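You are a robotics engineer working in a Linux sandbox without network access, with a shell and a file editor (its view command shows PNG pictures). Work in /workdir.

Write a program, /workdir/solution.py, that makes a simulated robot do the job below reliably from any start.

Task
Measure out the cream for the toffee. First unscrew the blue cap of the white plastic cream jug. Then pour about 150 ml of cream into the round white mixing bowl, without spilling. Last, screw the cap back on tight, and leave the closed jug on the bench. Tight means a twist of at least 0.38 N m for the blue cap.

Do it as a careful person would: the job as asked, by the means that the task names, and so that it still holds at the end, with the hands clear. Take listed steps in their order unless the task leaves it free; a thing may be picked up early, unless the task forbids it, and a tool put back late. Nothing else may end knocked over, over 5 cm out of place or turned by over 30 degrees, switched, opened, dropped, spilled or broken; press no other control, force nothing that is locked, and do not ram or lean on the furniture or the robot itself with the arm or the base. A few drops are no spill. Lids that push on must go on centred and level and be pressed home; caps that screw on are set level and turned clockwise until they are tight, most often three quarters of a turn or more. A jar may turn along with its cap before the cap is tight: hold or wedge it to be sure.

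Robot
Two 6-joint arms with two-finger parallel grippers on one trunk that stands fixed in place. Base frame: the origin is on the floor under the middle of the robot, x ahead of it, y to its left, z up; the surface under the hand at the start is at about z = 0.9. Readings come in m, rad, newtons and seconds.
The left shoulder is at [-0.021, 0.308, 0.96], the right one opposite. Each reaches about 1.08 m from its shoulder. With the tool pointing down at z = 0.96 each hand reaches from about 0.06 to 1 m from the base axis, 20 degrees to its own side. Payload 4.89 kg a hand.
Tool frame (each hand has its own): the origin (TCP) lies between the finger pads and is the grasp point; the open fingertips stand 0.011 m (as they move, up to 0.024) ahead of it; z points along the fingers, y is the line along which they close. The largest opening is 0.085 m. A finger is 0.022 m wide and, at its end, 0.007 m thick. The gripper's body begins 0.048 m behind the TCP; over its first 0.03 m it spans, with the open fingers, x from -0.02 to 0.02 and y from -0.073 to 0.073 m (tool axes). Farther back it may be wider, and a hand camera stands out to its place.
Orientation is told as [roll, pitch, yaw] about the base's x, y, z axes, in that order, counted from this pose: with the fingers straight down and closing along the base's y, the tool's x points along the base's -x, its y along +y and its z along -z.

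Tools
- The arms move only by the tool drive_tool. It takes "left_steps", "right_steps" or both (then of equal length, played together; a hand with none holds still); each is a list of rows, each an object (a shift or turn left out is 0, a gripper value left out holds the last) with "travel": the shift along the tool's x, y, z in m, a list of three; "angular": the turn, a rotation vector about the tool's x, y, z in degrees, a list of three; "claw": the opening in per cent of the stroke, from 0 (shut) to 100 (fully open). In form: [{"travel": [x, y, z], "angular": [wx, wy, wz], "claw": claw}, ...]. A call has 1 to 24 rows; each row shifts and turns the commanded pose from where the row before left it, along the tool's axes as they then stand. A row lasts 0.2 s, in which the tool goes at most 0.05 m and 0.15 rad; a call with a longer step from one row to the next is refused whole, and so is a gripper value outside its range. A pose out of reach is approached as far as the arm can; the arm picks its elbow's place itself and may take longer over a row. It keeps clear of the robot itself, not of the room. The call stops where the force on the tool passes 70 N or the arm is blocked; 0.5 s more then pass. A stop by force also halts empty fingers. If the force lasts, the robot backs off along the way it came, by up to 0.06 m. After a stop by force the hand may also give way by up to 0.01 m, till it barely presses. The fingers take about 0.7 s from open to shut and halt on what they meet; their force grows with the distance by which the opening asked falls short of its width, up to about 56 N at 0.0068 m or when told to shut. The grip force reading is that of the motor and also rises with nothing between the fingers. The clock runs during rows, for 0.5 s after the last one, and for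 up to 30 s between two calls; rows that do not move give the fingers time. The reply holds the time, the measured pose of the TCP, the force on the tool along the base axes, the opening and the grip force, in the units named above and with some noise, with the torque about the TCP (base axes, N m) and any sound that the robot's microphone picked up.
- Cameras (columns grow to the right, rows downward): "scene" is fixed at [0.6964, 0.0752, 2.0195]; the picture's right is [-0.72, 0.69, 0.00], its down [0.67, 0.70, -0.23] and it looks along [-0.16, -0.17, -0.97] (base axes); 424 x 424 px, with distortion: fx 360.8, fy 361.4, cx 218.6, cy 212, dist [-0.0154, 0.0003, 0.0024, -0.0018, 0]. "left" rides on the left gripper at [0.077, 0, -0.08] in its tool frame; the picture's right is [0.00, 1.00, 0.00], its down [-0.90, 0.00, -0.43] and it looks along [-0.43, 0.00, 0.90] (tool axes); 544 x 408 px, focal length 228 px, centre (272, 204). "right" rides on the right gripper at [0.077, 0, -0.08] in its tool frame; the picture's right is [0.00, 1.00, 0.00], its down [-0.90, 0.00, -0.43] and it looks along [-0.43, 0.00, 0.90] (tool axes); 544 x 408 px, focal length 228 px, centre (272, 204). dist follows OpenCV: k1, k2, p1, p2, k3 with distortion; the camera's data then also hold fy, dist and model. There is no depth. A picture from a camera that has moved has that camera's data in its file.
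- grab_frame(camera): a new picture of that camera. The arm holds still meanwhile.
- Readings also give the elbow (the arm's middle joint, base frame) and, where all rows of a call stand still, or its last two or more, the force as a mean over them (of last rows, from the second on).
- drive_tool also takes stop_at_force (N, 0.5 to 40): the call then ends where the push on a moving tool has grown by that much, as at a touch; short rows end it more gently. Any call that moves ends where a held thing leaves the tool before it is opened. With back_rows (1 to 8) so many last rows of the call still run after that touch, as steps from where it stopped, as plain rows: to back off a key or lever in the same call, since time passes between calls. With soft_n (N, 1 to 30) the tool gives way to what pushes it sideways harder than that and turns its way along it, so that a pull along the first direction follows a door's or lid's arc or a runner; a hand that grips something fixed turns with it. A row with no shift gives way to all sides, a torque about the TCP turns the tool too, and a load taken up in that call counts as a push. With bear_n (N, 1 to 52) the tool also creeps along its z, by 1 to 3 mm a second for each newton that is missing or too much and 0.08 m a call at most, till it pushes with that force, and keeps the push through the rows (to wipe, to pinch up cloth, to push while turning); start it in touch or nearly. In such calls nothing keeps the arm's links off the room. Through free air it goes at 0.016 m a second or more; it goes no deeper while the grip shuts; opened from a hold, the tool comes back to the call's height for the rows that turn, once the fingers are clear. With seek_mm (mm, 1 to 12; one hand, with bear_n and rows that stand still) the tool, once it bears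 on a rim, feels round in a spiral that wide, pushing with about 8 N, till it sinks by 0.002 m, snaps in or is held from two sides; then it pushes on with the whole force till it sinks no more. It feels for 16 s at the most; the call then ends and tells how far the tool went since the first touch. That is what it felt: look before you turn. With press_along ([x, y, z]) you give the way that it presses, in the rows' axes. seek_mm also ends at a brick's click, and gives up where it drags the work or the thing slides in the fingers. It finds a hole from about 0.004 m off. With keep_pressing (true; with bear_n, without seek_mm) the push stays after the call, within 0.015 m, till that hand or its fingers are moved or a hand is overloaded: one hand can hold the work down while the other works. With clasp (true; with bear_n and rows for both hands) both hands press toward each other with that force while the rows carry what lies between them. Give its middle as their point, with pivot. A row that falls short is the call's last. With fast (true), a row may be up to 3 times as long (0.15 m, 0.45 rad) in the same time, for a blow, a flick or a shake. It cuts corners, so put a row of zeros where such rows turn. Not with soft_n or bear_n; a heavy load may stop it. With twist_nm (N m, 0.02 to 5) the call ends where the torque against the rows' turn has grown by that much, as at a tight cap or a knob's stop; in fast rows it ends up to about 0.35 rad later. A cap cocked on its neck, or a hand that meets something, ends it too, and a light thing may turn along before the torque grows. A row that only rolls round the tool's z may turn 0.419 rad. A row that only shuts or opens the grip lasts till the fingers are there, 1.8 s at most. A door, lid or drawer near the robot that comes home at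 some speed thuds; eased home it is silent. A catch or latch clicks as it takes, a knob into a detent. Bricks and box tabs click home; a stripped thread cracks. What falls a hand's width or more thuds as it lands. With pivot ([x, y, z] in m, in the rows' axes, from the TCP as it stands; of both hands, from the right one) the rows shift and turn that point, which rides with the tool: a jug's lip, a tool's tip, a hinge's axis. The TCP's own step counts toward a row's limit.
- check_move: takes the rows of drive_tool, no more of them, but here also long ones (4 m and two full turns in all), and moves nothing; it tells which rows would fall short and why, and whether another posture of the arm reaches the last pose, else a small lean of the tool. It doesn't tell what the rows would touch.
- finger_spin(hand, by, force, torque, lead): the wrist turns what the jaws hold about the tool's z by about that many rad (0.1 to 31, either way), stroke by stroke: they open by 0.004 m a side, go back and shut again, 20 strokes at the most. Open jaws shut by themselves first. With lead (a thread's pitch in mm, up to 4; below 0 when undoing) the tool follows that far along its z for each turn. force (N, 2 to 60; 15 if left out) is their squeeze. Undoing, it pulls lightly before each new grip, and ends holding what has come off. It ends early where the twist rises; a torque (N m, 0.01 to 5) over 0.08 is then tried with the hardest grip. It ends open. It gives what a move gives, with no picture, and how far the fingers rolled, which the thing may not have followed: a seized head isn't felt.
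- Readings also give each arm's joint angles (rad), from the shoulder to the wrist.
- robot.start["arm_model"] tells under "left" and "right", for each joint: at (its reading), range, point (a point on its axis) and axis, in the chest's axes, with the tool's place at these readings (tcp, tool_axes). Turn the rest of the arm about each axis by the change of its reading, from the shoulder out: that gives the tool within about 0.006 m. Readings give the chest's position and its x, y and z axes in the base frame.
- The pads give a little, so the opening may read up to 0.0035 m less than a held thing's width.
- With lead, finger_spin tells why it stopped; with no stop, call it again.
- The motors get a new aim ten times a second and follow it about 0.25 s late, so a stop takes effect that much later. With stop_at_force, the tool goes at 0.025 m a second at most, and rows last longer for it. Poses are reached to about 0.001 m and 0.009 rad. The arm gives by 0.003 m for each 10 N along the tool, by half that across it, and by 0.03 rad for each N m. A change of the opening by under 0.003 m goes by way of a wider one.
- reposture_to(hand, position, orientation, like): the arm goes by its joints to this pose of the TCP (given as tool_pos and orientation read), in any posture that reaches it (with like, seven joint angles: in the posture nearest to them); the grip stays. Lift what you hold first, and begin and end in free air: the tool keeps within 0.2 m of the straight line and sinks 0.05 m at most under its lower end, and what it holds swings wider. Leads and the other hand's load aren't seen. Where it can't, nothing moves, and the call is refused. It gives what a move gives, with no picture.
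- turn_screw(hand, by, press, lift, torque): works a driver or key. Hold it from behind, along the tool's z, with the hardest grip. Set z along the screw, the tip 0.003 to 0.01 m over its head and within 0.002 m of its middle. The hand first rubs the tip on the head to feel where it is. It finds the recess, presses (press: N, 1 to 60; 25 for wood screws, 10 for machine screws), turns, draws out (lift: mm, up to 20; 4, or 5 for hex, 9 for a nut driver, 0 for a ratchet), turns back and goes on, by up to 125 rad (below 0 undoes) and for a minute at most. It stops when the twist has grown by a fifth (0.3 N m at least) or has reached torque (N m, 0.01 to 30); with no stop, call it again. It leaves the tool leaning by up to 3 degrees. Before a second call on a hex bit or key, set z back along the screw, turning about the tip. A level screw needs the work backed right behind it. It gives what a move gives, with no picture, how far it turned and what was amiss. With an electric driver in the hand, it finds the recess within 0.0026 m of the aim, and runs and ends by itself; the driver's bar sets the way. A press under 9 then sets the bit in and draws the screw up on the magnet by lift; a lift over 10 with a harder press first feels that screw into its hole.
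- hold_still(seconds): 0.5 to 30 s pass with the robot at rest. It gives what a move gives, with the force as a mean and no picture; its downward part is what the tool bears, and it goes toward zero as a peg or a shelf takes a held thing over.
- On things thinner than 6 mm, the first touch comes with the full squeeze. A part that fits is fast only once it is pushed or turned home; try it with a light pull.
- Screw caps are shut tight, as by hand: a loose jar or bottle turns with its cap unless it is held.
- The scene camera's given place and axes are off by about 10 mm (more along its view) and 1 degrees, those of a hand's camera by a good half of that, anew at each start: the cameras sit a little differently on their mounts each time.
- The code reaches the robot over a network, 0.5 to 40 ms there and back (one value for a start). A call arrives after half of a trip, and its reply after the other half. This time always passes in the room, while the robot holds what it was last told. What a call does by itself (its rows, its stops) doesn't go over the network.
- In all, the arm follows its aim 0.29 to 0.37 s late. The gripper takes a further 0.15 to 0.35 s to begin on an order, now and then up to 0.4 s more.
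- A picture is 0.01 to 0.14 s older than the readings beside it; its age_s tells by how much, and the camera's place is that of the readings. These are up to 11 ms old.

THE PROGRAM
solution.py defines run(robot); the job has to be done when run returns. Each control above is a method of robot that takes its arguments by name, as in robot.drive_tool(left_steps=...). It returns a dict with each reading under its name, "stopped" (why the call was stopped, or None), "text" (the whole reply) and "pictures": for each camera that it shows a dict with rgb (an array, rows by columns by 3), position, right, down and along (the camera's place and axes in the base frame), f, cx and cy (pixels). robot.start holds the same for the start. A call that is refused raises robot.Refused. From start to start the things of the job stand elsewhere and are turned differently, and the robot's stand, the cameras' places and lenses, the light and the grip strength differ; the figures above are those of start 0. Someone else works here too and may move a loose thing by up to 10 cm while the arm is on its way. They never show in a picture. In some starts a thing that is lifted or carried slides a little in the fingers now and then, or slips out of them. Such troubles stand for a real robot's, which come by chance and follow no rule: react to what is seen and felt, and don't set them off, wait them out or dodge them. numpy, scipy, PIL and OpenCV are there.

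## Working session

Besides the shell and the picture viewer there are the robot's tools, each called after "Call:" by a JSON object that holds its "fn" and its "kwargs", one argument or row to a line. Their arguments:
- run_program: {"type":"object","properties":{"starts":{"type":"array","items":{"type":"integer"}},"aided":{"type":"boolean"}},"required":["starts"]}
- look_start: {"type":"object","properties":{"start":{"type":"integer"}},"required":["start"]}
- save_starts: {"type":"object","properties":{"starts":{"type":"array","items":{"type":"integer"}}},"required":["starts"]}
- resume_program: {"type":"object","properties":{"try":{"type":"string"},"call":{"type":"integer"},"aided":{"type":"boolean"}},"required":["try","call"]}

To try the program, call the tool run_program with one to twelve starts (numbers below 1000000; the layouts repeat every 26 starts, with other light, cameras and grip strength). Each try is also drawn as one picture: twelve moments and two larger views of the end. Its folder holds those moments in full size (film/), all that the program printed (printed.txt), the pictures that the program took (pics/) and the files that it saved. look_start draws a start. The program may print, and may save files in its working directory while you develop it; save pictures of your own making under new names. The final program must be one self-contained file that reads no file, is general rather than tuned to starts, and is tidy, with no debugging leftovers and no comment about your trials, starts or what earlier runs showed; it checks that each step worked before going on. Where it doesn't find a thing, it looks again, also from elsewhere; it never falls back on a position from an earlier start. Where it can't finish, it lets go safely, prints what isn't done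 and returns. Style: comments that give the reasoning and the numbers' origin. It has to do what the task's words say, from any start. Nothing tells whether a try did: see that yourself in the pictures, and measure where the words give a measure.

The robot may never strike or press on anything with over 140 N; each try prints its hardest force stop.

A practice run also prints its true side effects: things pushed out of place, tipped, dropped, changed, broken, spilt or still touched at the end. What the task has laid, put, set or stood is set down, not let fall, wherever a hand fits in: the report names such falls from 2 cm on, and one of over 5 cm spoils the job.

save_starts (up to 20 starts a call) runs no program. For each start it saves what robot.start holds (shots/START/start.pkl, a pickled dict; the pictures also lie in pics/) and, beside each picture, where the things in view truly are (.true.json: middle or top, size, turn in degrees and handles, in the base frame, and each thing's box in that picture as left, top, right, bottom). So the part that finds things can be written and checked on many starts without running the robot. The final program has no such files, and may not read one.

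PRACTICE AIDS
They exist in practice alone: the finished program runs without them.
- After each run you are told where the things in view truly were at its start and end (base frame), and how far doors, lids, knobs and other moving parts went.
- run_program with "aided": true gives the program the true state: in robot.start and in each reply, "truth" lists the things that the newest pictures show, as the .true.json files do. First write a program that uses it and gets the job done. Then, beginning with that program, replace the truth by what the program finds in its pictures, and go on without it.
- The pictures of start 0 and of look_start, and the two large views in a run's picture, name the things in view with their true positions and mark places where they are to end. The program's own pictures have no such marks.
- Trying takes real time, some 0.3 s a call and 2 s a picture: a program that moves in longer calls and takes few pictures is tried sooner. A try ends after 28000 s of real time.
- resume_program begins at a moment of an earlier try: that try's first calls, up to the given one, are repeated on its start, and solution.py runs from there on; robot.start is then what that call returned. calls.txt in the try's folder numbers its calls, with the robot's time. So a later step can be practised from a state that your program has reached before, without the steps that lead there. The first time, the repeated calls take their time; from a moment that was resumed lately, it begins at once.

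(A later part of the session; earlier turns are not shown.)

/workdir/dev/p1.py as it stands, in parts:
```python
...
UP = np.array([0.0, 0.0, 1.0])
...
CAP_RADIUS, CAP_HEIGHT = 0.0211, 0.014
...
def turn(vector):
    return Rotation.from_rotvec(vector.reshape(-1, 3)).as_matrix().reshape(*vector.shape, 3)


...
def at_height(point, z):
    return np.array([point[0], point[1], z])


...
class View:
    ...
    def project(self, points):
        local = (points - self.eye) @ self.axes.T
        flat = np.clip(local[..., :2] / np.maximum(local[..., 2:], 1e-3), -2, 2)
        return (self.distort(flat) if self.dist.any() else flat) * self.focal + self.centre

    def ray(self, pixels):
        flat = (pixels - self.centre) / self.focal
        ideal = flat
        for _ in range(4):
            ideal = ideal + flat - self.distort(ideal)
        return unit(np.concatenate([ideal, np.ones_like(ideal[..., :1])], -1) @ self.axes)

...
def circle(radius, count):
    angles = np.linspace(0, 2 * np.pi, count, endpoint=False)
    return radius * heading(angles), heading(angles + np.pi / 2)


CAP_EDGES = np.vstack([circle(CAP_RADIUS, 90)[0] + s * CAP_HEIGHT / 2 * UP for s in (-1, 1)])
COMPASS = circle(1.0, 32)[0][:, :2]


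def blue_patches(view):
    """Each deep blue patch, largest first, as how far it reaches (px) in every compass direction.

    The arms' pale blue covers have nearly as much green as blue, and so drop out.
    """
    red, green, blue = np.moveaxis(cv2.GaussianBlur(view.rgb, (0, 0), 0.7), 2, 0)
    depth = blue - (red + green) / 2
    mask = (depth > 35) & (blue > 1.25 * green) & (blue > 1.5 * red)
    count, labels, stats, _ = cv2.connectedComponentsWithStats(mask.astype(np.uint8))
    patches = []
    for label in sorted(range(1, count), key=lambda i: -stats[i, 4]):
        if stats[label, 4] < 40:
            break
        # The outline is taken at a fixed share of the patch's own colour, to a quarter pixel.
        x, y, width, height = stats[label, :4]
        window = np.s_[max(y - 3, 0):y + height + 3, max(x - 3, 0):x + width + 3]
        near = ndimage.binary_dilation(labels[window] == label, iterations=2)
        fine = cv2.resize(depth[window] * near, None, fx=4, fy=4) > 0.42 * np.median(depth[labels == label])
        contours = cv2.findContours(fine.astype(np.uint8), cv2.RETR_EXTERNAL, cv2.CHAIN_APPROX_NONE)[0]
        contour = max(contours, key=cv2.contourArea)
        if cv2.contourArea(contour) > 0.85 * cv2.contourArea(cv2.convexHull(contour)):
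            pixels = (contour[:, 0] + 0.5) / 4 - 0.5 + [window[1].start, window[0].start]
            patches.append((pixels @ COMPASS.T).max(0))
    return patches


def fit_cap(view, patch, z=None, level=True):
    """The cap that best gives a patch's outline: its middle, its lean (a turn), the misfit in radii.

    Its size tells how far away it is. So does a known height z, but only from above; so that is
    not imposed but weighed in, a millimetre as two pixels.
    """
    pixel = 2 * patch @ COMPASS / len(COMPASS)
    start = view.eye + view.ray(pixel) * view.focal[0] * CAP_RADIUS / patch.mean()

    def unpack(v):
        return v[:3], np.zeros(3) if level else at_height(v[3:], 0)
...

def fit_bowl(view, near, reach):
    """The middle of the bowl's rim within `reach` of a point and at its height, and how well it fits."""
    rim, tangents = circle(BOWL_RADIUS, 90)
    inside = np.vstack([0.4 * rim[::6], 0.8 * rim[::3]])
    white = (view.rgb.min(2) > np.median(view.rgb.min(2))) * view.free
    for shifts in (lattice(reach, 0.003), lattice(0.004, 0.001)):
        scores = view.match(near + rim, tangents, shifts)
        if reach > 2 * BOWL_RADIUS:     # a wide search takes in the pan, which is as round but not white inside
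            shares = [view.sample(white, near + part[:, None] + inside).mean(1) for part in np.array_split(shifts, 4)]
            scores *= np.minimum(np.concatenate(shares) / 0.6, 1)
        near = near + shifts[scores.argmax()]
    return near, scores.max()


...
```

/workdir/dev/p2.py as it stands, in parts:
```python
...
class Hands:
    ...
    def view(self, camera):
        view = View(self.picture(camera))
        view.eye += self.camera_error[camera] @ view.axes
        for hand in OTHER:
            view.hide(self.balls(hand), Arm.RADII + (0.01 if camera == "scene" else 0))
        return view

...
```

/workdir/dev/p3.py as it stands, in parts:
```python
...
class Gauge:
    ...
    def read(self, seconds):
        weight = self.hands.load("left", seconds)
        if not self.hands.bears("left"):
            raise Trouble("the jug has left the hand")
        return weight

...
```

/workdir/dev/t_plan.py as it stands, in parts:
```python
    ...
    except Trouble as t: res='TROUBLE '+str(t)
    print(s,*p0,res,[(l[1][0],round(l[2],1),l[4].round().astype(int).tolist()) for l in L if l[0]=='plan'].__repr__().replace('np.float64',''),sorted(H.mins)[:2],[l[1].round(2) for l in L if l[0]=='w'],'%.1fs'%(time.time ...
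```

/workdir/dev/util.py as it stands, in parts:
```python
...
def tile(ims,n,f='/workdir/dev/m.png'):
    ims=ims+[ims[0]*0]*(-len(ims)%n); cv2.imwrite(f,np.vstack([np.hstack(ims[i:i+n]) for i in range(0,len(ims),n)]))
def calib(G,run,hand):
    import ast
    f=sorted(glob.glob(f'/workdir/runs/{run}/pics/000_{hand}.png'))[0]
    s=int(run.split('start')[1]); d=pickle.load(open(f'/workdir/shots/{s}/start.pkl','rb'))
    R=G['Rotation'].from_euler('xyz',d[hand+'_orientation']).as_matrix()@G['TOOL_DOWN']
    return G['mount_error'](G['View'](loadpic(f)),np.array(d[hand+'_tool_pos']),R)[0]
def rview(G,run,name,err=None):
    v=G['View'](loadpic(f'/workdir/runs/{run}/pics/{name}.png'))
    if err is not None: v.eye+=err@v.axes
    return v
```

```bash
cd /workdir; sed 's/np.float64//g; s/array//g' runs/020_start23/printed.txt | cut -c1-170 | awk '/true/{k=$3 $4; v=$0; sub(/^\[[0-9]+\]/,"",v); if(last[k]==v) next; last[k]=v} {print}' | head -120; awk '{print $1,$5,$6,$7}' /tmp/open0.txt | grep -c ok; grep TROUBLE /tmp/open0.txt | cut -c1-200
```

```text
[0]     true cream jug [0.566, -0.24, 1.024] 163.000 0
[0]     true blue cap [0.576, -0.243, 1.144] 163.000 0
[0] mount left [-0.0009 -0.0102  0.0108] 0.521
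[0] mount right [-0.0051  0.0021 -0.0021] 0.582
[6] bowl [0.635 0.178 1.107] [0.635 0.178 1.107] 0.945
[6] spot_cap [(([ 0.566 , -0.2306,  1.144 ]), (0.012))]
[6] spot_jug [ 0.5635 -0.2321  0.9   ] 2.810 0.577 [0.577]
[6] plan right 0.287 0.039 [ 75.  20. 174.]
[6] plan left 1.635 0.081 [150.  20.  87.]
[13] spot_cap [(([ 0.5758, -0.2412,  1.1435]), (0.019))]
[13] check_jug [ 0.5758 -0.2412  1.1435] [ 0.5763 -0.2417  0.9   ] 166.000 0.689 was [ 0.5635 -0.2321  0.9   ] 161.000
[36] set_down 10.340 [0.4329 0.1443 0.    ]
[39]   STOP drive_tool stopped in row 10 (right hand): the force on the tool changed by as much as was asked; the commanded pose now  
[44]     true cream jug [0.525, -0.128, 1.024] -23.000 0
[44]     true blue cap [0.515, -0.124, 1.144] -23.000 0
[44] spot_cap [(([ 0.5147, -0.1237,  1.1434]), (0.025))]
[44] check_jug [ 0.5147 -0.1237  1.1434] [ 0.5147 -0.1242  0.9   ] -22.000 0.727 was [ 0.5158 -0.1229  0.9   ] -20.268
[50] spot_cap [(([ 0.5149, -0.1235,  1.1433]), (0.027))]
[50] check_jug [ 0.5149 -0.1235  1.1433] [ 0.5149 -0.1235  0.9   ] -22.000 0.732 was [ 0.5147 -0.1237  0.9   ] -22.000
[59]     true blue cap [0.516, -0.124, 1.144] -23.000 0
[59] spot_cap [(([ 0.5151, -0.1234,  1.1436]), (0.024))]
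[59] check_jug [ 0.5151 -0.1234  1.1436] [ 0.5151 -0.1234  0.9   ] -22.000 0.606 was [ 0.5149 -0.1235  0.9   ] -22.000
[59] measure_cap [ 0.5154 -0.1227  1.1418] [0. 0. 0.] 0.020
[84]   STOP finger_spin it has come off its thread and is still held -4.887
[87] === loose cap
[87]     true cream jug [0.526, -0.128, 1.024] -22.000 0
[87]     true blue cap [0.516, -0.124, 1.221] -103.000 0
[87] measure_cap [ 0.5215 -0.1243  1.2292] [ 0.1525 -0.2076  0.    ] 0.050
[91]   STOP drive_tool stopped in row 4 (right hand): the force on the tool changed by as much as was asked; the commanded pose now l 
[91] touch [-0.0002  0.0004  0.0194]
[108] seek [-0.0022  0.0005  0.0189]
[125] seek [-0.003   0.      0.0183]
[135]   STOP drive_tool stopped in row 3 (right hand): it sank and bears again, or is held from two sides; the commanded pose is now t 
[135] seek [-0.0064 -0.004   0.0195]
loose: the cap did not find the neck
[150]     true cream jug [0.525, -0.128, 1.024] -22.000 0
[150]     true blue cap [0.305, -0.222, 1.314] 104.000 16
[150] spot_jug [ 0.5015 -0.1135  0.9   ] -0.332 0.643 [0.3766 0.3892 0.4111 0.4364 0.6427]
[183]     true blue cap [0.503, -0.112, 1.226] 167.000 0
[183] check_jug [ 0.5015 -0.1135  0.9   ] [ 0.5145 -0.125   0.9   ] -20.000 0.689 was [ 0.5015 -0.1135  0.9   ] -19.000
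[190]     true blue cap [0.502, -0.112, 1.226] 167.000 0
[190] check_jug [ 0.5145 -0.125   0.9   ] [ 0.5145 -0.125   0.9   ] -22.000 0.699 was [ 0.5145 -0.125   0.9   ] -20.000
[199]     true cream jug [0.526, -0.129, 1.024] -23.000 0
[199] check_jug [ 0.5145 -0.125   0.9   ] [ 0.516  -0.1245  0.9   ] -23.000 0.637 was [ 0.5145 -0.125   0.9   ] -22.000
[199] measure_cap [ 0.5022 -0.1122  1.2236] [ 0.0366 -0.0161  0.    ] 0.030
[205]   STOP drive_tool stopped in row 17 (right hand): the force on the tool changed by as much as was asked; the commanded pose now  
[205] touch [-0.0008  0.0002 -0.0028]
[208]     true cream jug [0.525, -0.129, 1.024] -23.000 0
[208]     true blue cap [0.515, -0.124, 1.147] 167.000 0
[208] spot_cap [(([ 0.5149, -0.1235,  1.1443]), (0.021))]
[208] check_jug [ 0.5149 -0.1235  1.1443] [ 0.5149 -0.1245  0.9   ] -22.000 0.604 was [ 0.516  -0.1245  0.9   ] -23.000
[227]   STOP finger_spin the twist at the wrist rose to the torque asked for -0.209
unscrew: the cap did not come off: the twist at the wrist rose to the torque asked for
[241]     true cream jug [0.524, -0.126, 1.024] -19.000 0
[241]     true blue cap [0.514, -0.123, 1.147] 171.000 0
[241] spot_cap [(([ 0.5055, -0.1118,  1.144 ]), (0.008))]
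[241] spot_jug [ 0.5    -0.1108  0.9   ] -0.314 0.703 [0.7031]
[244] spot_cap [(([ 0.5144, -0.122 ,  1.1442]), (0.015))]
[244] check_jug [ 0.5144 -0.122   1.1442] [ 0.5129 -0.1235  0.9   ] -19.000 0.755 was [ 0.5    -0.1108  0.9   ] -18.000
[251] spot_cap [(([ 0.5145, -0.1217,  1.144 ]), (0.016))]
[251] check_jug [ 0.5145 -0.1217  1.144 ] [ 0.5135 -0.1232  0.9   ] -20.000 0.758 was [ 0.5144 -0.122   0.9   ] -19.000
[258]     true cream jug [0.525, -0.127, 1.024] -19.000 0
[258] spot_cap [(([ 0.5145, -0.1226,  1.1442]), (0.018))]
[258] check_jug [ 0.5145 -0.1226  1.1442] [ 0.5135 -0.1236  0.9   ] -18.000 0.680 was [ 0.5145 -0.1217  0.9   ] -20.000
[278]   STOP finger_spin the twist at the wrist rose to the torque asked for -0.209
unscrew: the cap did not come off: the twist at the wrist rose to the torque asked for
[278] === lay down
[291] === displace
[291]     true cream jug [0.524, -0.126, 1.024] -17.000 0
[291]     true blue cap [0.514, -0.122, 1.147] 174.000 0
[291] spot_cap [(([ 0.5051, -0.1113,  1.144 ]), (0.011))]
[291] spot_jug [ 0.4996 -0.1118  0.9   ] -0.244 0.701 [0.7014]
[291] plan right 0.030 0.067 [ 45.   0. -46.]
[291] plan left 0.547 0.103 [  0.   0. -46.]
[295] spot_cap [(([ 0.5135, -0.122 ,  1.1442]), (0.013))]
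[295] check_jug [ 0.5135 -0.122   1.1442] [ 0.5125 -0.123   0.9   ] -15.000 0.778 was [ 0.4996 -0.1118  0.9   ] -14.000
displace: the jug did not come up with the hand
[309]     true cream jug [0.52, -0.125, 1.024] -17.000 0
[309] spot_cap [(([ 0.7715, -0.1013,  1.1438]), (0.201))]
[309] spot_jug None None 0 []
[309] spot_cap [(([ 0.7715, -0.1012,  1.1438]), (0.202))]
[309] spot_jug None None 0 []
[309] spot_cap [(([ 0.5164, -0.1731,  1.1414]), (0.971))]
[309] spot_jug None None 0 []
[311] spot_cap [(([ 0.7716, -0.1012,  1.1438]), (0.205))]
[311] spot_jug None None 0 []
[311] spot_cap [(([ 0.6429, -0.1371,  1.1416]), (0.735))]
[311] spot_jug None None 0 []
[316] spot_cap [(([ 0.7715, -0.1012,  1.1438]), (0.203))]
[316] spot_jug None None 0 []
[316] spot_cap [(([ 0.5021, -0.2342,  1.1311]), (1.785)), (([ 0.4017, -0.2145,  1.1071]), (4.893)), (([20256737.4215, 20017196.4575,        1.144 ]), (4.958))]
[316] spot_jug None None 0 []
[319] spot_cap [(([ 0.7715, -0.1012,  1.1438]), (0.201))]
[319] spot_jug None None 0 []
[319] spot_cap [(([0.5402, 0.0669, 1.1415]), (0.963))]
[319] spot_jug None None 0 []
[321] spot_cap [(([ 0.7715, -0.1012,  1.1438]), (0.201))]
[321] spot_jug None None 0 []
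[321] spot_cap [(([7.8896, 1.572 , 1.1445]), (0.985)), (([0.5618, 0.082 , 1.1392]), (1.075))]
[321] spot_jug None None 0 []
displace: the jug is not to be seen
[323] === screw on
[323] spot_cap [(([ 0.7715, -0.1012,  1.1438]), (0.202))]
[323] spot_jug None None 0 []
[323] spot_cap [(([ 0.7715, -0.1012,  1.1438]), (0.2))]
[323] spot_jug None None 0 []
[323] spot_cap [(([ 0.5172, -0.1721,  1.1413]), (1.017))]
[323] spot_jug None None 0 []
[325] spot_cap [(([ 0.7715, -0.1012,  1.1438]), (0.2))]
[325] spot_jug None None 0 []
[325] spot_cap [(([ 0.6423, -0.1362,  1.1415]), (0.741))]
[325] spot_jug None None 0 []
[331] spot_cap [(([ 0.7715, -0.1012,  1.1438]), (0.202))]
[331] spot_jug None None 0 []
[331] spot_cap [(([ 0.5044, -0.2367,  1.1309]), (1.789)), (([ 0.4037, -0.2158,  1.1064]), (4.916))]
[331] spot_jug None None 0 []
[333] spot_cap [(([ 0.7715, -0.1012,  1.1438]), (0.203))]
[333] spot_jug None None 0 []
[333] spot_cap [(([0.5423, 0.0685, 1.1416]), (0.983))]
[333] spot_jug None None 0 []
26
```

View /workdir/runs/020_start23/film.png

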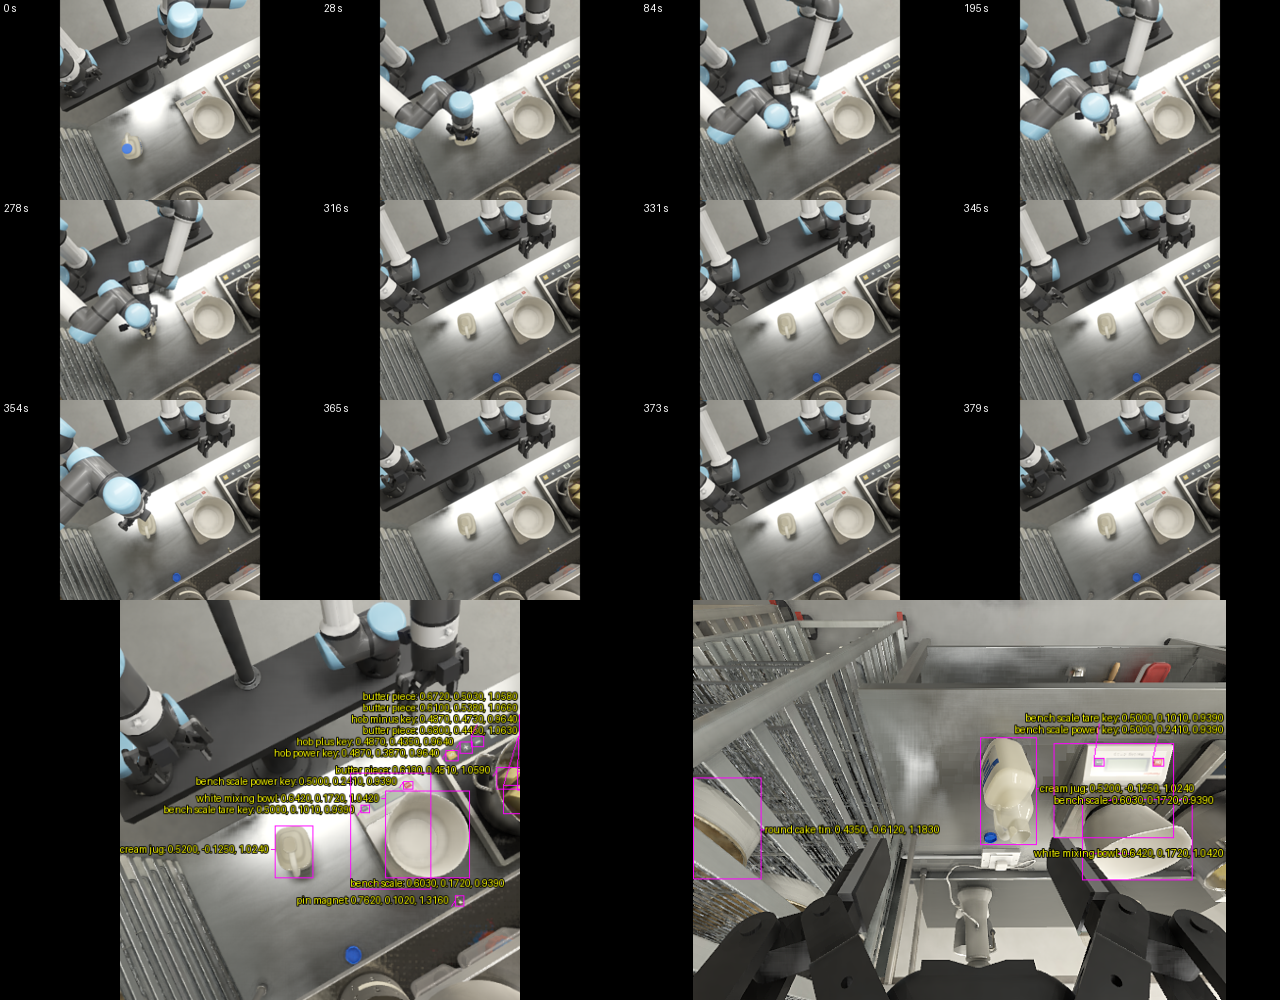

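```bash
cd /workdir; ls runs/020_start23/pics | grep "right.png" | head -14 | tr '\n' ' '; python3 - <<'EOF'
import cv2,glob,numpy as np
fs=sorted(glob.glob('/workdir/runs/020_start23/pics/*_right.png'))
sel=[fs[6],fs[7],fs[11],'/workdir/runs/019_start1025/pics/147_right.png','/workdir/runs/019_start1025/pics/169_right.png','/workdir/runs/018_start1014/pics/139_right.png']
ims=[cv2.resize(cv2.imread(f)[100:360,140:400],None,fx=2,fy=2,interpolation=cv2.INTER_CUBIC) for f in sel]
cv2.imwrite('/workdir/dev/m.png',np.vstack([np.hstack(ims[:3]),np.hstack(ims[3:6])]))
EOF
```

```text
000_right.png 002_right.png 010_right.png 031_right.png 034_right.png 041_right.png 042_right.png 050_right.png 071_right.png 073_right.png 080_right.png 081_right.png 088_right.png 103_right.png 
```

View /workdir/dev/m.png

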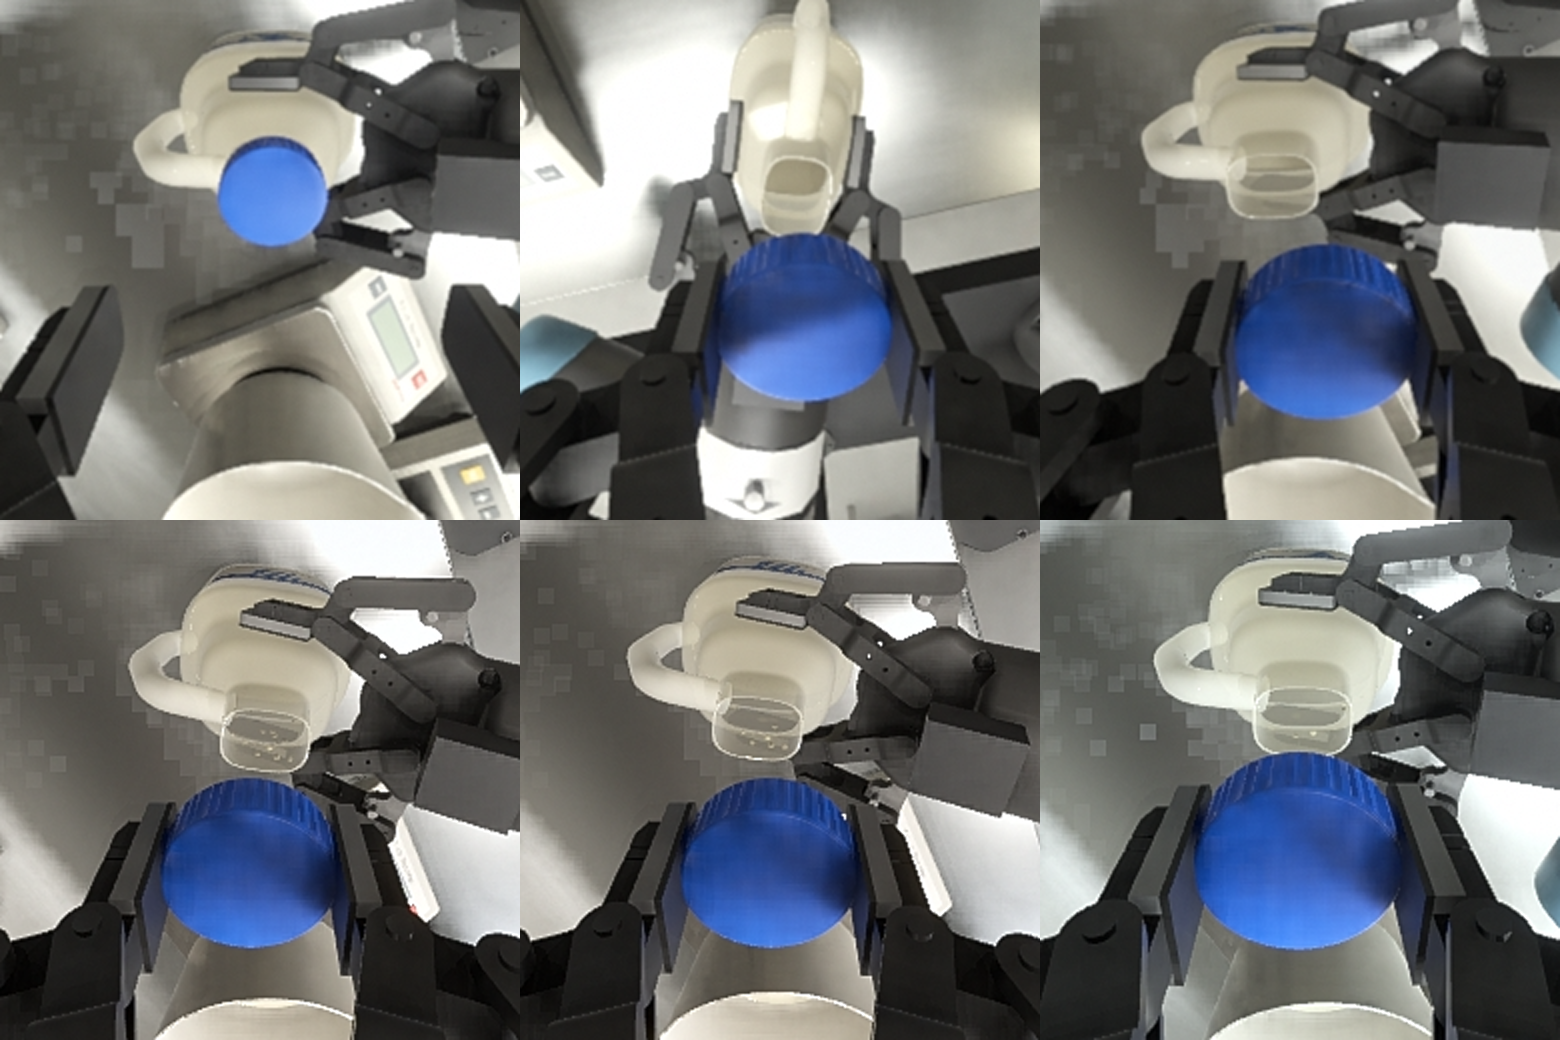

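```bash
cd /workdir; cp dev/p1.py /tmp/p1_old.py; ls runs/020_start23/pics | head -12 | tr '\n' ' '; python3 - <<'EOF'
s=open('/workdir/dev/p1.py').read()
a=s.index('CAP_EDGES = '); b=s.index('def fit_bowl')
s=s[:a]+'''CAP_EDGES = np.vstack([circle(CAP_RADIUS, 90)[0] + s * CAP_HEIGHT / 2 * UP for s in (-1, 1)])
COMPASS = circle(1.0, 64)[0][:, :2]


def blue_patches(view):
    """The outline (px) of each deep blue patch: where its colour ends on rays from its middle.

    The arms' pale blue covers have nearly as much green as blue, and so drop out.
    """
    red, green, blue = np.moveaxis(cv2.GaussianBlur(view.rgb, (0, 0), 0.7), 2, 0)
    depth = blue - (red + green) / 2
    labels, count = ndimage.label((depth > 35) & (blue > 1.25 * green) & (blue > 1.5 * red))
    steps = np.arange(0, 100, 0.1)
    patches = []
    for label in 1 + np.flatnonzero(np.bincount(labels.ravel())[1:] >= 40):
        patch = ndimage.binary_fill_holes(labels == label)
        middle = np.array(ndimage.center_of_mass(patch)[::-1])
        rays = (middle + steps[:, None, None] * COMPASS).astype(np.float32)
        # The outline is at a fixed share of the patch's own colour, a little under half as its side is in shade.
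        colour = np.where(ndimage.binary_erosion(patch, iterations=3) & (labels != label), np.float32(255), depth)
        outside = cv2.remap(colour, rays, None, cv2.INTER_LINEAR) < 0.42 * np.median(depth[patch])
        patches.append(middle + steps[outside.argmax(0), None] * COMPASS)
    return patches


def fit_cap(view, patch, z=None, level=True):
    """The cap that best gives a patch's outline: its middle, its lean (a turn), the misfit in radii.

    Its size tells how far away it is. So does a known height z, but only from above; so that is
    not imposed but weighed in, a millimetre as three pixels. Stretches of the outline that are far
    off count for little: there the cap is hidden, or runs into its mirror image in the finger pads.
    """
    radius = max(np.median(np.linalg.norm(patch - patch.mean(0), axis=1)), 1)

    def unpack(v):
        return v[:3], np.zeros(3) if level else at_height(v[3:], 0)

    def beyond(v):
        middle, lean = unpack(v)
        reach = (view.project(middle + CAP_EDGES @ turn(lean).T) @ COMPASS.T).max(0)
        return (patch @ COMPASS.T - reach).max(1)

    def misfit(v, far):
        return np.append(far * np.tanh(beyond(v) / far), 0 if z is None else 3000 * (v[2] - z))

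    best = [*(view.eye + view.ray(patch.mean(0)) * view.focal[0] * CAP_RADIUS / radius), 0, 0]
    for far in (radius, 3.0, 1.2):
        best = optimize.least_squares(misfit, best, x_scale=[1e-3] * 3 + [0.03] * 2, args=(far,), max_nfev=30).x
    return *unpack(best), np.sqrt(np.mean(beyond(best) ** 2) + misfit(best, 1)[-1] ** 2 / len(patch)) / radius


'''+s[b:]
s=s.replace("labels, count = ndimage.label(","labels, _ = ndimage.label(")
open('/workdir/dev/p1.py','w').write(s)
EOF
cat > dev/t6.py <<'EOF'
import sys,re,os; sys.path.insert(0,'/workdir/dev')
from util import *
G={}; exec(open('dev/p1.py').read(),G); O={}; exec(open('/tmp/p1_old.py').read(),O)
for run in sys.argv[1:]:
    e=calib(G,run,'right')
    tr=np.array([eval(m) for m in re.findall(r'true blue cap (\[.*?\])',open(f'runs/{run}/printed.txt').read())])
    for f in sorted(glob.glob(f'runs/{run}/pics/*_right.png'))[2:16]:
        v=rview(G,run,os.path.basename(f)[:-4],e)
        tcp=v.eye+np.array([0,0.0349,0.1051])@v.axes
        out=f'{run} {os.path.basename(f)[:3]}'
        for M in (O,G):
            t0=time.time(); P=M['blue_patches'](v)
            if not P: continue
            m,l,mis=min((M['fit_cap'](v,q) for q in P),key=lambda f:f[2]); held=np.linalg.norm(m-tcp)<0.03
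            if held: m,l,mis=min((M['fit_cap'](v,q,level=False) for q in P),key=lambda f:f[2])
            t=tr[np.linalg.norm(tr-m,axis=1).argmin()]
            out+=f" | {'HELD' if held else '    '} {(1000*(m-t)).round(1)} {l[:2].round(2) if held else ''} {mis:.3f} {time.time()-t0:.2f}s"
        print(out)
EOF
python3 dev/t6.py 014_start7 015_start23 018_start1014 019_start1025 020_start23
```

```text
000_left.json 000_left.png 000_right.json 000_right.png 000_scene.json 000_scene.png 001_left.json 001_left.png 002_right.json 002_right.png 003_scene.json 003_scene.png 014_start7 010 |      [-0.3 -1.1 -0.9]  0.013 0.03s |      [-0.4 -1.1 -0.7]  0.013 0.06s
014_start7 036 |      [ 1.1 -0.9 -2.6]  0.015 0.02s |      [ 1.   0.9 -2.3]  0.017 0.09s
014_start7 039 |      [ 1.6 -0.3 -3.6]  0.021 0.02s |      [ 1.5 -0.7 -3.2]  0.023 0.07s
014_start7 046 |      [ 0.7 -0.2 -2.1]  0.017 0.02s |      [ 0.8 -0.2 -2.2]  0.018 0.07s
014_start7 054 | HELD [ 2.5 -0.9 -1.2] [-0. -0.] 0.012 0.05s | HELD [ 2.6 -0.9 -1.1] [-0.02 -0.  ] 0.068 0.21s
014_start7 126 | HELD [ 0.4 -1.  -2.8] [ 0.05 -0.03] 0.023 0.05s | HELD [-0.7 -2.  -0.7] [-0.02 -0.  ] 0.083 0.13s
014_start7 128 | HELD [ 0.5 -1.  -2.7] [ 0.05 -0.03] 0.023 0.04s | HELD [-0.6 -2.  -0.7] [-0.02 -0.  ] 0.083 0.12s
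014_start7 133 | HELD [ 0.2 -1.  -2.5] [ 0.04 -0.03] 0.024 0.03s | HELD [-0.9 -2.  -0.4] [-0.02 -0.  ] 0.080 0.10s
014_start7 134 | HELD [ 0.2 -0.9 -2.5] [ 0.04 -0.03] 0.024 0.03s | HELD [-0.9 -2.  -0.4] [-0.02 -0.  ] 0.080 0.12s
014_start7 140 |      [0.9 0.8 1.3]  0.014 0.02s |      [1.  0.8 1.2]  0.015 0.07s
014_start7 141 |      [1.  0.7 1.1]  0.013 0.02s |      [1.  0.6 1.3]  0.013 0.10s
014_start7 149 |      [ 0.6 -1.1 -1.9]  0.014 0.02s |      [ 0.6 -1.  -2. ]  0.015 0.08s
014_start7 150 |      [ 0.7 -1.1 -2.1]  0.014 0.02s |      [ 0.8 -1.  -2.2]  0.016 0.08s
015_start23 010 |      [-1.4  0.3 -1.3]  0.008 0.02s |      [-1.6  0.5 -0.9]  0.009 0.07s
015_start23 031 |      [ 2439.4  1759.3 -3458.1]  0.000 0.06s
015_start23 036 |      [-1.1 -0.  -1.5]  0.013 0.02s |      [-1.2 -0.2 -1. ]  0.014 0.08s
015_start23 055 |      [-0.4  0.4 -3.6]  0.020 0.02s |      [-0.5  0.2 -3.2]  0.022 0.07s
015_start23 058 |      [-0.3  0.6 -4.1]  0.018 0.02s |      [-0.3  0.5 -4. ]  0.019 0.07s
015_start23 065 |      [-0.7  0.5 -2.3]  0.019 0.02s |      [-0.8  0.4 -2.3]  0.022 0.07s
015_start23 066 |      [-0.7  0.6 -2.4]  0.019 0.02s |      [-0.7  0.7 -2.6]  0.021 0.07s
015_start23 146 | HELD [-0.   0.7 -2.6] [0.05 0.01] 0.029 0.03s | HELD [-1.3 -0.8  0.4] [-0.05  0.01] 0.088 0.13s
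015_start23 148 | HELD [ 0.3  0.4 -2.5] [0.05 0.01] 0.029 0.03s | HELD [-1.1 -1.   0.5] [-0.06  0.01] 0.090 0.13s
015_start23 155 | HELD [ 0.1  0.5 -2.5] [0.06 0.01] 0.031 0.03s | HELD [-1.3 -1.   0.7] [-0.06  0.01] 0.088 0.12s
015_start23 156 | HELD [ 0.1  0.5 -2.4] [0.06 0.01] 0.030 0.04s | HELD [-1.3 -1.   0.7] [-0.06  0.01] 0.088 0.13s
015_start23 164 |      [0.7 1.  1. ]  0.021 0.02s |      [0.7 0.9 0.9]  0.023 0.07s
015_start23 173 |      [-0.3  1.4 -2.4]  0.020 0.02s |      [-0.2  1.4 -2.7]  0.021 0.07s
015_start23 174 |      [-0.3  1.1 -2.3]  0.019 0.02s |      [-0.2  1.2 -2.5]  0.019 0.07s
018_start1014 011 |      [-1.2 -0.2 -1. ]  0.014 0.04s |      [-3.2  0.8 -0.1]  0.013 0.08s
018_start1014 030 |      [-0.4  0.7 -0. ]  0.007 0.02s |      [-0.5  0.9  0.4]  0.007 0.07s
018_start1014 050 |      [ 1.2 -0.1 -1.8]  0.012 0.04s |      [ 1.2 -0.2 -1.4]  0.013 0.07s
018_start1014 053 |      [ 1.3  0.3 -2.2]  0.013 0.04s |      [ 1.2  0.1 -1.8]  0.015 0.07s
018_start1014 061 |      [-0.4 -1.3 -0.7]  0.014 0.02s |      [-0.3 -1.3 -0.8]  0.013 0.15s
018_start1014 062 |      [-0.4 -1.3 -0.7]  0.014 0.04s |      [-0.3 -1.3 -0.8]  0.013 0.14s
018_start1014 131 | HELD [ 0.2 -0.5 -2.7] [ 0.06 -0.01] 0.022 0.07s | HELD [ 0.3 -1.2 -0.9] [-0.02 -0.  ] 0.041 0.24s
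018_start1014 134 | HELD [ 0.4 -0.6 -2.7] [ 0.06 -0.01] 0.022 0.04s | HELD [-0.4 -1.2 -1. ] [-0.02 -0.  ] 0.040 0.14s
018_start1014 138 | HELD [ 0.2 -0.6 -2.7] [ 0.05 -0.02] 0.022 0.03s | HELD [ 0.2 -1.3 -0.8] [-0.03 -0.01] 0.040 0.11s
018_start1014 139 | HELD [ 0.2 -0.6 -2.7] [ 0.05 -0.02] 0.022 0.02s | HELD [ 0.3 -1.3 -0.8] [-0.03 -0.01] 0.040 0.12s
018_start1014 147 |      [ 0.6  0.5 -0.7]  0.015 0.02s |      [ 0.6  0.4 -0.7]  0.015 0.06s
018_start1014 157 |      [ 1.4  0.4 -1. ]  0.012 0.02s |      [ 1.4  0.2 -0.7]  0.015 0.06s
018_start1014 158 |      [ 1.5  0.2 -0.9]  0.013 0.02s |      [ 1.4  0.2 -0.8]  0.015 0.06s
019_start1025 033 |      [-0.7  1.3 -4.1]  0.021 0.02s |      [-1.   0.6 -3.1]  0.027 0.07s
019_start1025 037 |      [-0.5  1.5 -4.5]  0.022 0.02s |      [-0.7  1.  -3.9]  0.026 0.07s
019_start1025 042 |      [-0.8  0.  -3.6]  0.019 0.02s |      [-1.   0.5 -2.8]  0.024 0.08s
019_start1025 043 |      [-0.8 -0.  -3.5]  0.020 0.02s |      [-1.   0.5 -2.8]  0.023 0.07s
019_start1025 139 | HELD [ 0.5 -0.9 -3.4] [ 0.04 -0.01] 0.020 0.03s | HELD [-0.3 -1.6 -1.8] [-0.01 -0.  ] 0.049 0.11s
019_start1025 141 | HELD [ 0.3 -0.6 -3.3] [ 0.04 -0.02] 0.020 0.02s | HELD [-0.5 -1.4 -1.7] [-0.01 -0.  ] 0.048 0.11s
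019_start1025 146 | HELD [ 0.2 -0.5 -3.2] [ 0.04 -0.02] 0.020 0.03s | HELD [-0.7 -1.3 -1.6] [-0.01 -0.  ] 0.046 0.13s
019_start1025 147 | HELD [ 0.2 -0.5 -3.2] [ 0.04 -0.02] 0.020 0.03s | HELD [-0.6 -1.2 -1.7] [-0.01 -0.  ] 0.045 0.14s
019_start1025 161 | HELD [-0.5 -0.2 -3. ] [ 0.04 -0.01] 0.019 0.03s | HELD [-1.1 -0.8 -1.8] [0.01 0.01] 0.044 0.11s
019_start1025 164 | HELD [-0.4 -0.4 -3. ] [ 0.05 -0.02] 0.020 0.03s | HELD [-1.1 -1.1 -1.6] [0.01 0.01] 0.045 0.13s
019_start1025 168 | HELD [-0.5 -0.4 -2.9] [ 0.05 -0.02] 0.020 0.03s | HELD [-1.4 -1.2 -1.2] [-0.01 -0.01] 0.045 0.12s
019_start1025 169 | HELD [-0.5 -0.4 -2.9] [ 0.05 -0.02] 0.020 0.03s | HELD [-1.3 -1.2 -1.3] [-0.01 -0.01] 0.044 0.11s
019_start1025 176 |      [ 0.4 -0.7  0.7]  0.021 0.02s |      [ 0.4 -0.7  0.6]  0.024 0.06s
019_start1025 185 |      [-1.4  0.3 -2.7]  0.018 0.02s |      [-1.4  0.3 -2.7]  0.018 0.07s
020_start23 010 |      [-0.8  0.4 -2.2]  0.013 0.01s |      [-0.8  0.5 -2.1]  0.015 0.06s
020_start23 031 |      [ 0.2  1.4 -3.5]  0.018 0.02s |      [ 0.1  1.3 -3.2]  0.019 0.07s
020_start23 034 |      [ 0.4  1.7 -3.9]  0.017 0.02s |      [ 0.3  1.4 -3.4]  0.019 0.07s
020_start23 041 |      [ 0.4  1.3 -2.2]  0.021 0.02s |      [ 0.4  1.3 -2.3]  0.021 0.07s
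020_start23 042 |      [ 0.4  1.3 -2.2]  0.020 0.02s |      [ 0.4  1.3 -2.4]  0.021 0.07s
020_start23 050 | HELD [ 5.5 -0.3  8.2] [ 0.15 -0.21] 0.050 0.03s | HELD [ 0.8 -0.7 -0.1] [ 0.   -0.02] 0.031 0.07s
020_start23 071 | HELD [ 0.3 -0.2 -2.2] [ 0.02 -0.01] 0.030 0.03s | HELD [-0.7 -1.  -0.3] [-0.04  0.  ] 0.072 0.12s
020_start23 073 | HELD [ 0.2 -0.3 -2.4] [ 0.03 -0.01] 0.030 0.02s | HELD [-0.9 -1.4 -0.1] [-0.04 -0.  ] 0.079 0.12s
020_start23 080 | HELD [ 0.2 -0.3 -2.4] [ 0.04 -0.01] 0.030 0.02s | HELD [-1.  -1.2 -0.3] [-0.04 -0.01] 0.063 0.11s
020_start23 081 | HELD [ 0.2 -0.2 -2.4] [ 0.04 -0.02] 0.030 0.02s | HELD [-1.  -1.2 -0.3] [-0.04 -0.01] 0.063 0.12s
020_start23 088 |      [-0.3 -0.1 -1.4]  0.019 0.02s |      [-0.2  0.   1.3]  0.019 0.06s
020_start23 103 |      [ 0.2 -0.3 -2. ]  0.014 0.02s |      [-0.   0.5 -1.5]  0.016 0.06s
020_start23 105 |      [-0.5  2.2  0.3]  0.016 0.02s |      [-0.7  2.   0.7]  0.017 0.06s
020_start23 110 |      [ 0.2  0.1 -1.8]  0.017 0.02s |      [-0.7  1.1  1.2]  0.016 0.07s
```

```bash
cd /workdir; python3 - <<'EOF'
s=open('/workdir/dev/p1.py').read()
a=s.index('        patch = ndimage.binary_fill'); b=s.index('    return patches')
s=s[:a]+'''        middle = np.argwhere(labels == label).mean(0)[::-1]
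        colour = cv2.remap(depth, (middle + steps[:, None, None] * COMPASS).astype(np.float32), None, cv2.INTER_LINEAR)
        # Shade dims the colour gently; at the outline it more than halves within three pixels.
        outside = colour[30:] < np.maximum(0.45 * colour[:-30], 15)
        patches.append(middle + steps[30 + outside.argmax(0), None] * COMPASS)
'''+s[b:]
s=s.replace("radius = max(np.median(np.linalg.norm(patch - patch.mean(0), axis=1)), 1)","radius = np.median(np.linalg.norm(patch - patch.mean(0), axis=1))")
open('/workdir/dev/p1.py','w').write(s)
EOF
python3 dev/t6.py 014_start7 015_start23 018_start1014 019_start1025 020_start23 | awk 'NR%2==0 || / 050 / || / 011 /'
```

```text
014_start7 036 |      [ 1.1 -0.9 -2.6]  0.015 0.02s |      [ 0.7  0.3 -1.7]  0.011 0.04s
014_start7 046 |      [ 0.7 -0.2 -2.1]  0.017 0.03s |      [ 0.3 -0.8 -1.4]  0.014 0.05s
014_start7 126 | HELD [ 0.4 -1.  -2.8] [ 0.05 -0.03] 0.023 0.04s | HELD [-0.2 -1.8 -1.5] [-0. -0.] 0.018 0.14s
014_start7 133 | HELD [ 0.2 -1.  -2.5] [ 0.04 -0.03] 0.024 0.03s | HELD [-0.8 -2.2 -0.6] [-0.02  0.01] 0.037 0.10s
014_start7 140 |      [0.9 0.8 1.3]  0.014 0.02s |      [0.6 0.2 1.9]  0.012 0.05s
014_start7 149 |      [ 0.6 -1.1 -1.9]  0.014 0.02s |      [ 0.3 -1.7 -1.1]  0.013 0.05s
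015_start23 010 |      [-1.4  0.3 -1.3]  0.008 0.02s |      [-1.3  0.2 -1.2]  0.009 0.05s
015_start23 036 |      [-1.1 -0.  -1.5]  0.013 0.02s |      [-1.4 -0.3 -1.1]  0.015 0.05s
015_start23 058 |      [-0.3  0.6 -4.1]  0.018 0.02s |      [-0.8 -0.3 -2.8]  0.014 0.05s
015_start23 066 |      [-0.7  0.6 -2.4]  0.019 0.02s |      [-1.   0.1 -1.7]  0.017 0.05s
015_start23 148 | HELD [ 0.3  0.4 -2.5] [0.05 0.01] 0.029 0.03s | HELD [-1.  -1.2  0.1] [-0.05  0.01] 0.038 0.10s
015_start23 156 | HELD [ 0.1  0.5 -2.4] [0.06 0.01] 0.030 0.03s | HELD [-1.1 -1.1  0.1] [-0.05  0.01] 0.045 0.10s
015_start23 173 |      [-0.3  1.4 -2.4]  0.020 0.02s |      [-0.5  1.  -2.2]  0.018 0.05s
018_start1014 011 |      [-1.2 -0.2 -1. ]  0.014 0.02s |      [-2.7  0.5 -0.3]  0.013 0.06s
018_start1014 050 |      [ 1.2 -0.1 -1.8]  0.012 0.05s |      [ 0.8  0.3 -0.8]  0.011 0.08s
018_start1014 061 |      [-0.4 -1.3 -0.7]  0.014 0.01s |      [ 1.4  0.3 -0.2]  0.011 0.04s
018_start1014 131 | HELD [ 0.2 -0.5 -2.7] [ 0.06 -0.01] 0.022 0.06s | HELD [-0.4 -1.2 -1.4] [-0.01 -0.  ] 0.057 0.12s
018_start1014 138 | HELD [ 0.2 -0.6 -2.7] [ 0.05 -0.02] 0.022 0.04s | HELD [ 0.5 -1.3 -1.3] [-0.02 -0.01] 0.056 0.10s
018_start1014 147 |      [ 0.6  0.5 -0.7]  0.015 0.02s |      [ 0.3 -0.  -0.1]  0.011 0.05s
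018_start1014 158 |      [ 1.5  0.2 -0.9]  0.013 0.02s |      [ 1.1 -0.3 -0.2]  0.011 0.05s
019_start1025 037 |      [-0.5  1.5 -4.5]  0.022 0.02s |      [-1.2 -0.  -2.5]  0.023 0.09s
019_start1025 043 |      [-0.8 -0.  -3.5]  0.020 0.02s |      [-1.3  0.  -2.3]  0.013 0.05s
019_start1025 141 | HELD [ 0.3 -0.6 -3.3] [ 0.04 -0.02] 0.020 0.02s | HELD [-0.5 -1.7 -1.8] [-0.02 -0.  ] 0.031 0.09s
019_start1025 147 | HELD [ 0.2 -0.5 -3.2] [ 0.04 -0.02] 0.020 0.02s | HELD [-0.6 -1.5 -1.8] [-0.02 -0.  ] 0.032 0.10s
019_start1025 164 | HELD [-0.4 -0.4 -3. ] [ 0.05 -0.02] 0.020 0.03s | HELD [-1.2 -1.4 -1.5] [-0.01 -0.  ] 0.031 0.11s
019_start1025 169 | HELD [-0.5 -0.4 -2.9] [ 0.05 -0.02] 0.020 0.02s | HELD [-1.3 -1.3 -1.4] [-0.01 -0.  ] 0.031 0.09s
019_start1025 185 |      [-1.4  0.3 -2.7]  0.018 0.02s |      [-1.8 -0.5 -1.8]  0.014 0.05s
020_start23 031 |      [ 0.2  1.4 -3.5]  0.018 0.02s |      [-0.3  0.6 -2.3]  0.018 0.09s
020_start23 041 |      [ 0.4  1.3 -2.2]  0.021 0.02s |      [ 0.1  0.7 -1.5]  0.020 0.05s
020_start23 050 | HELD [ 5.5 -0.3  8.2] [ 0.15 -0.21] 0.050 0.02s | HELD [ 1.  -0.5 -0.1] [-0.02 -0.03] 0.038 0.10s
020_start23 073 | HELD [ 0.2 -0.3 -2.4] [ 0.03 -0.01] 0.030 0.02s | HELD [-0.6 -1.3 -0.7] [-0.04 -0.01] 0.027 0.08s
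020_start23 081 | HELD [ 0.2 -0.2 -2.4] [ 0.04 -0.02] 0.030 0.02s | HELD [-0.8 -1.4 -0.4] [-0.05 -0.01] 0.025 0.09s
020_start23 103 |      [ 0.2 -0.3 -2. ]  0.014 0.02s |      [-0.3  0.3 -1.2]  0.013 0.05s
020_start23 110 |      [ 0.2  0.1 -1.8]  0.017 0.02s |      [-0.1 -0.3 -1.3]  0.016 0.04s
```

```bash
cd /workdir; cat > dev/t7.py <<'EOF'
import sys,re,os; sys.path.insert(0,'/workdir/dev')
from util import *
G={}; exec(open('dev/p1.py').read(),G); ims=[]
for run,n in (('014_start7','134'),('015_start23','156'),('018_start1014','139'),('019_start1025','147'),('020_start23','050'),('020_start23','081')):
    e=calib(G,run,'right')
    tr=np.array([eval(m) for m in re.findall(r'true blue cap (\[.*?\])',open(f'runs/{run}/printed.txt').read())])
    v=rview(G,run,n+'_right',e); q=max(G['blue_patches'](v),key=lambda q:q.std(0).sum()); out=run
    for cut in (0,0.3,0.5):
        m,l,mis=G['fit_cap'](v,q[abs(G['COMPASS'][:,1])>=cut],level=False); t=tr[np.linalg.norm(tr-m,axis=1).argmin()]
        out+=f" | {(1000*(m-t)).round(1)} {l[:2].round(2)} {mis:.3f}"
    print(out)
    k=5; im=cv2.resize(v.rgb.astype(np.uint8)[:,:,::-1],None,fx=k,fy=k,interpolation=cv2.INTER_CUBIC)
    for x,y in (q+0.5)*k: cv2.circle(im,(int(x),int(y)),2,(0,255,0),-1)
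    for x,y in (v.project(t+G['CAP_EDGES'])+0.5)*k: cv2.circle(im,(int(x),int(y)),1,(0,0,255),-1)
    c=(q.mean(0)*k).astype(int); ims.append(im[c[1]-280:c[1]+280,c[0]-280:c[0]+280])
tile(ims,3)
EOF
python3 dev/t7.py
```

```text
014_start7 | [-0.9 -2.3 -0.4] [-0.03  0.01] 0.037 | [-0.5 -1.7 -1.3] [-0.01 -0.01] 0.035 | [-0.3 -1.5 -1.6] [ 0.   -0.01] 0.006
015_start23 | [-1.1 -1.1  0.1] [-0.05  0.01] 0.045 | [-1.2 -1.1  0.2] [-0.05  0.  ] 0.036 | [-1.1 -0.7 -0.5] [-0.04 -0.01] 0.007
018_start1014 | [-0.5 -1.3 -1.3] [-0.02 -0.01] 0.056 | [-0.5 -1.2 -1.4] [-0.01 -0.01] 0.042 | [-0.5 -1.1 -1.5] [-0.01 -0.01] 0.007
019_start1025 | [-0.6 -1.5 -1.8] [-0.02 -0.  ] 0.032 | [-0.4 -1.2 -2.2] [-0.  0.] 0.028 | [-0.2 -0.9 -2.7] [ 0.01 -0.  ] 0.004
020_start23 | [ 1.  -0.5 -0.1] [-0.02 -0.03] 0.038 | [ 0.7 -0.5 -0.5] [-0.02 -0.02] 0.030 | [ 0.5 -0.5 -0.7] [-0.02 -0.02] 0.008
020_start23 | [-0.8 -1.4 -0.4] [-0.05 -0.01] 0.025 | [-0.6 -0.9 -1.1] [-0.03 -0.02] 0.024 | [-0.5 -0.5 -1.8] [-0.02 -0.03] 0.007
```

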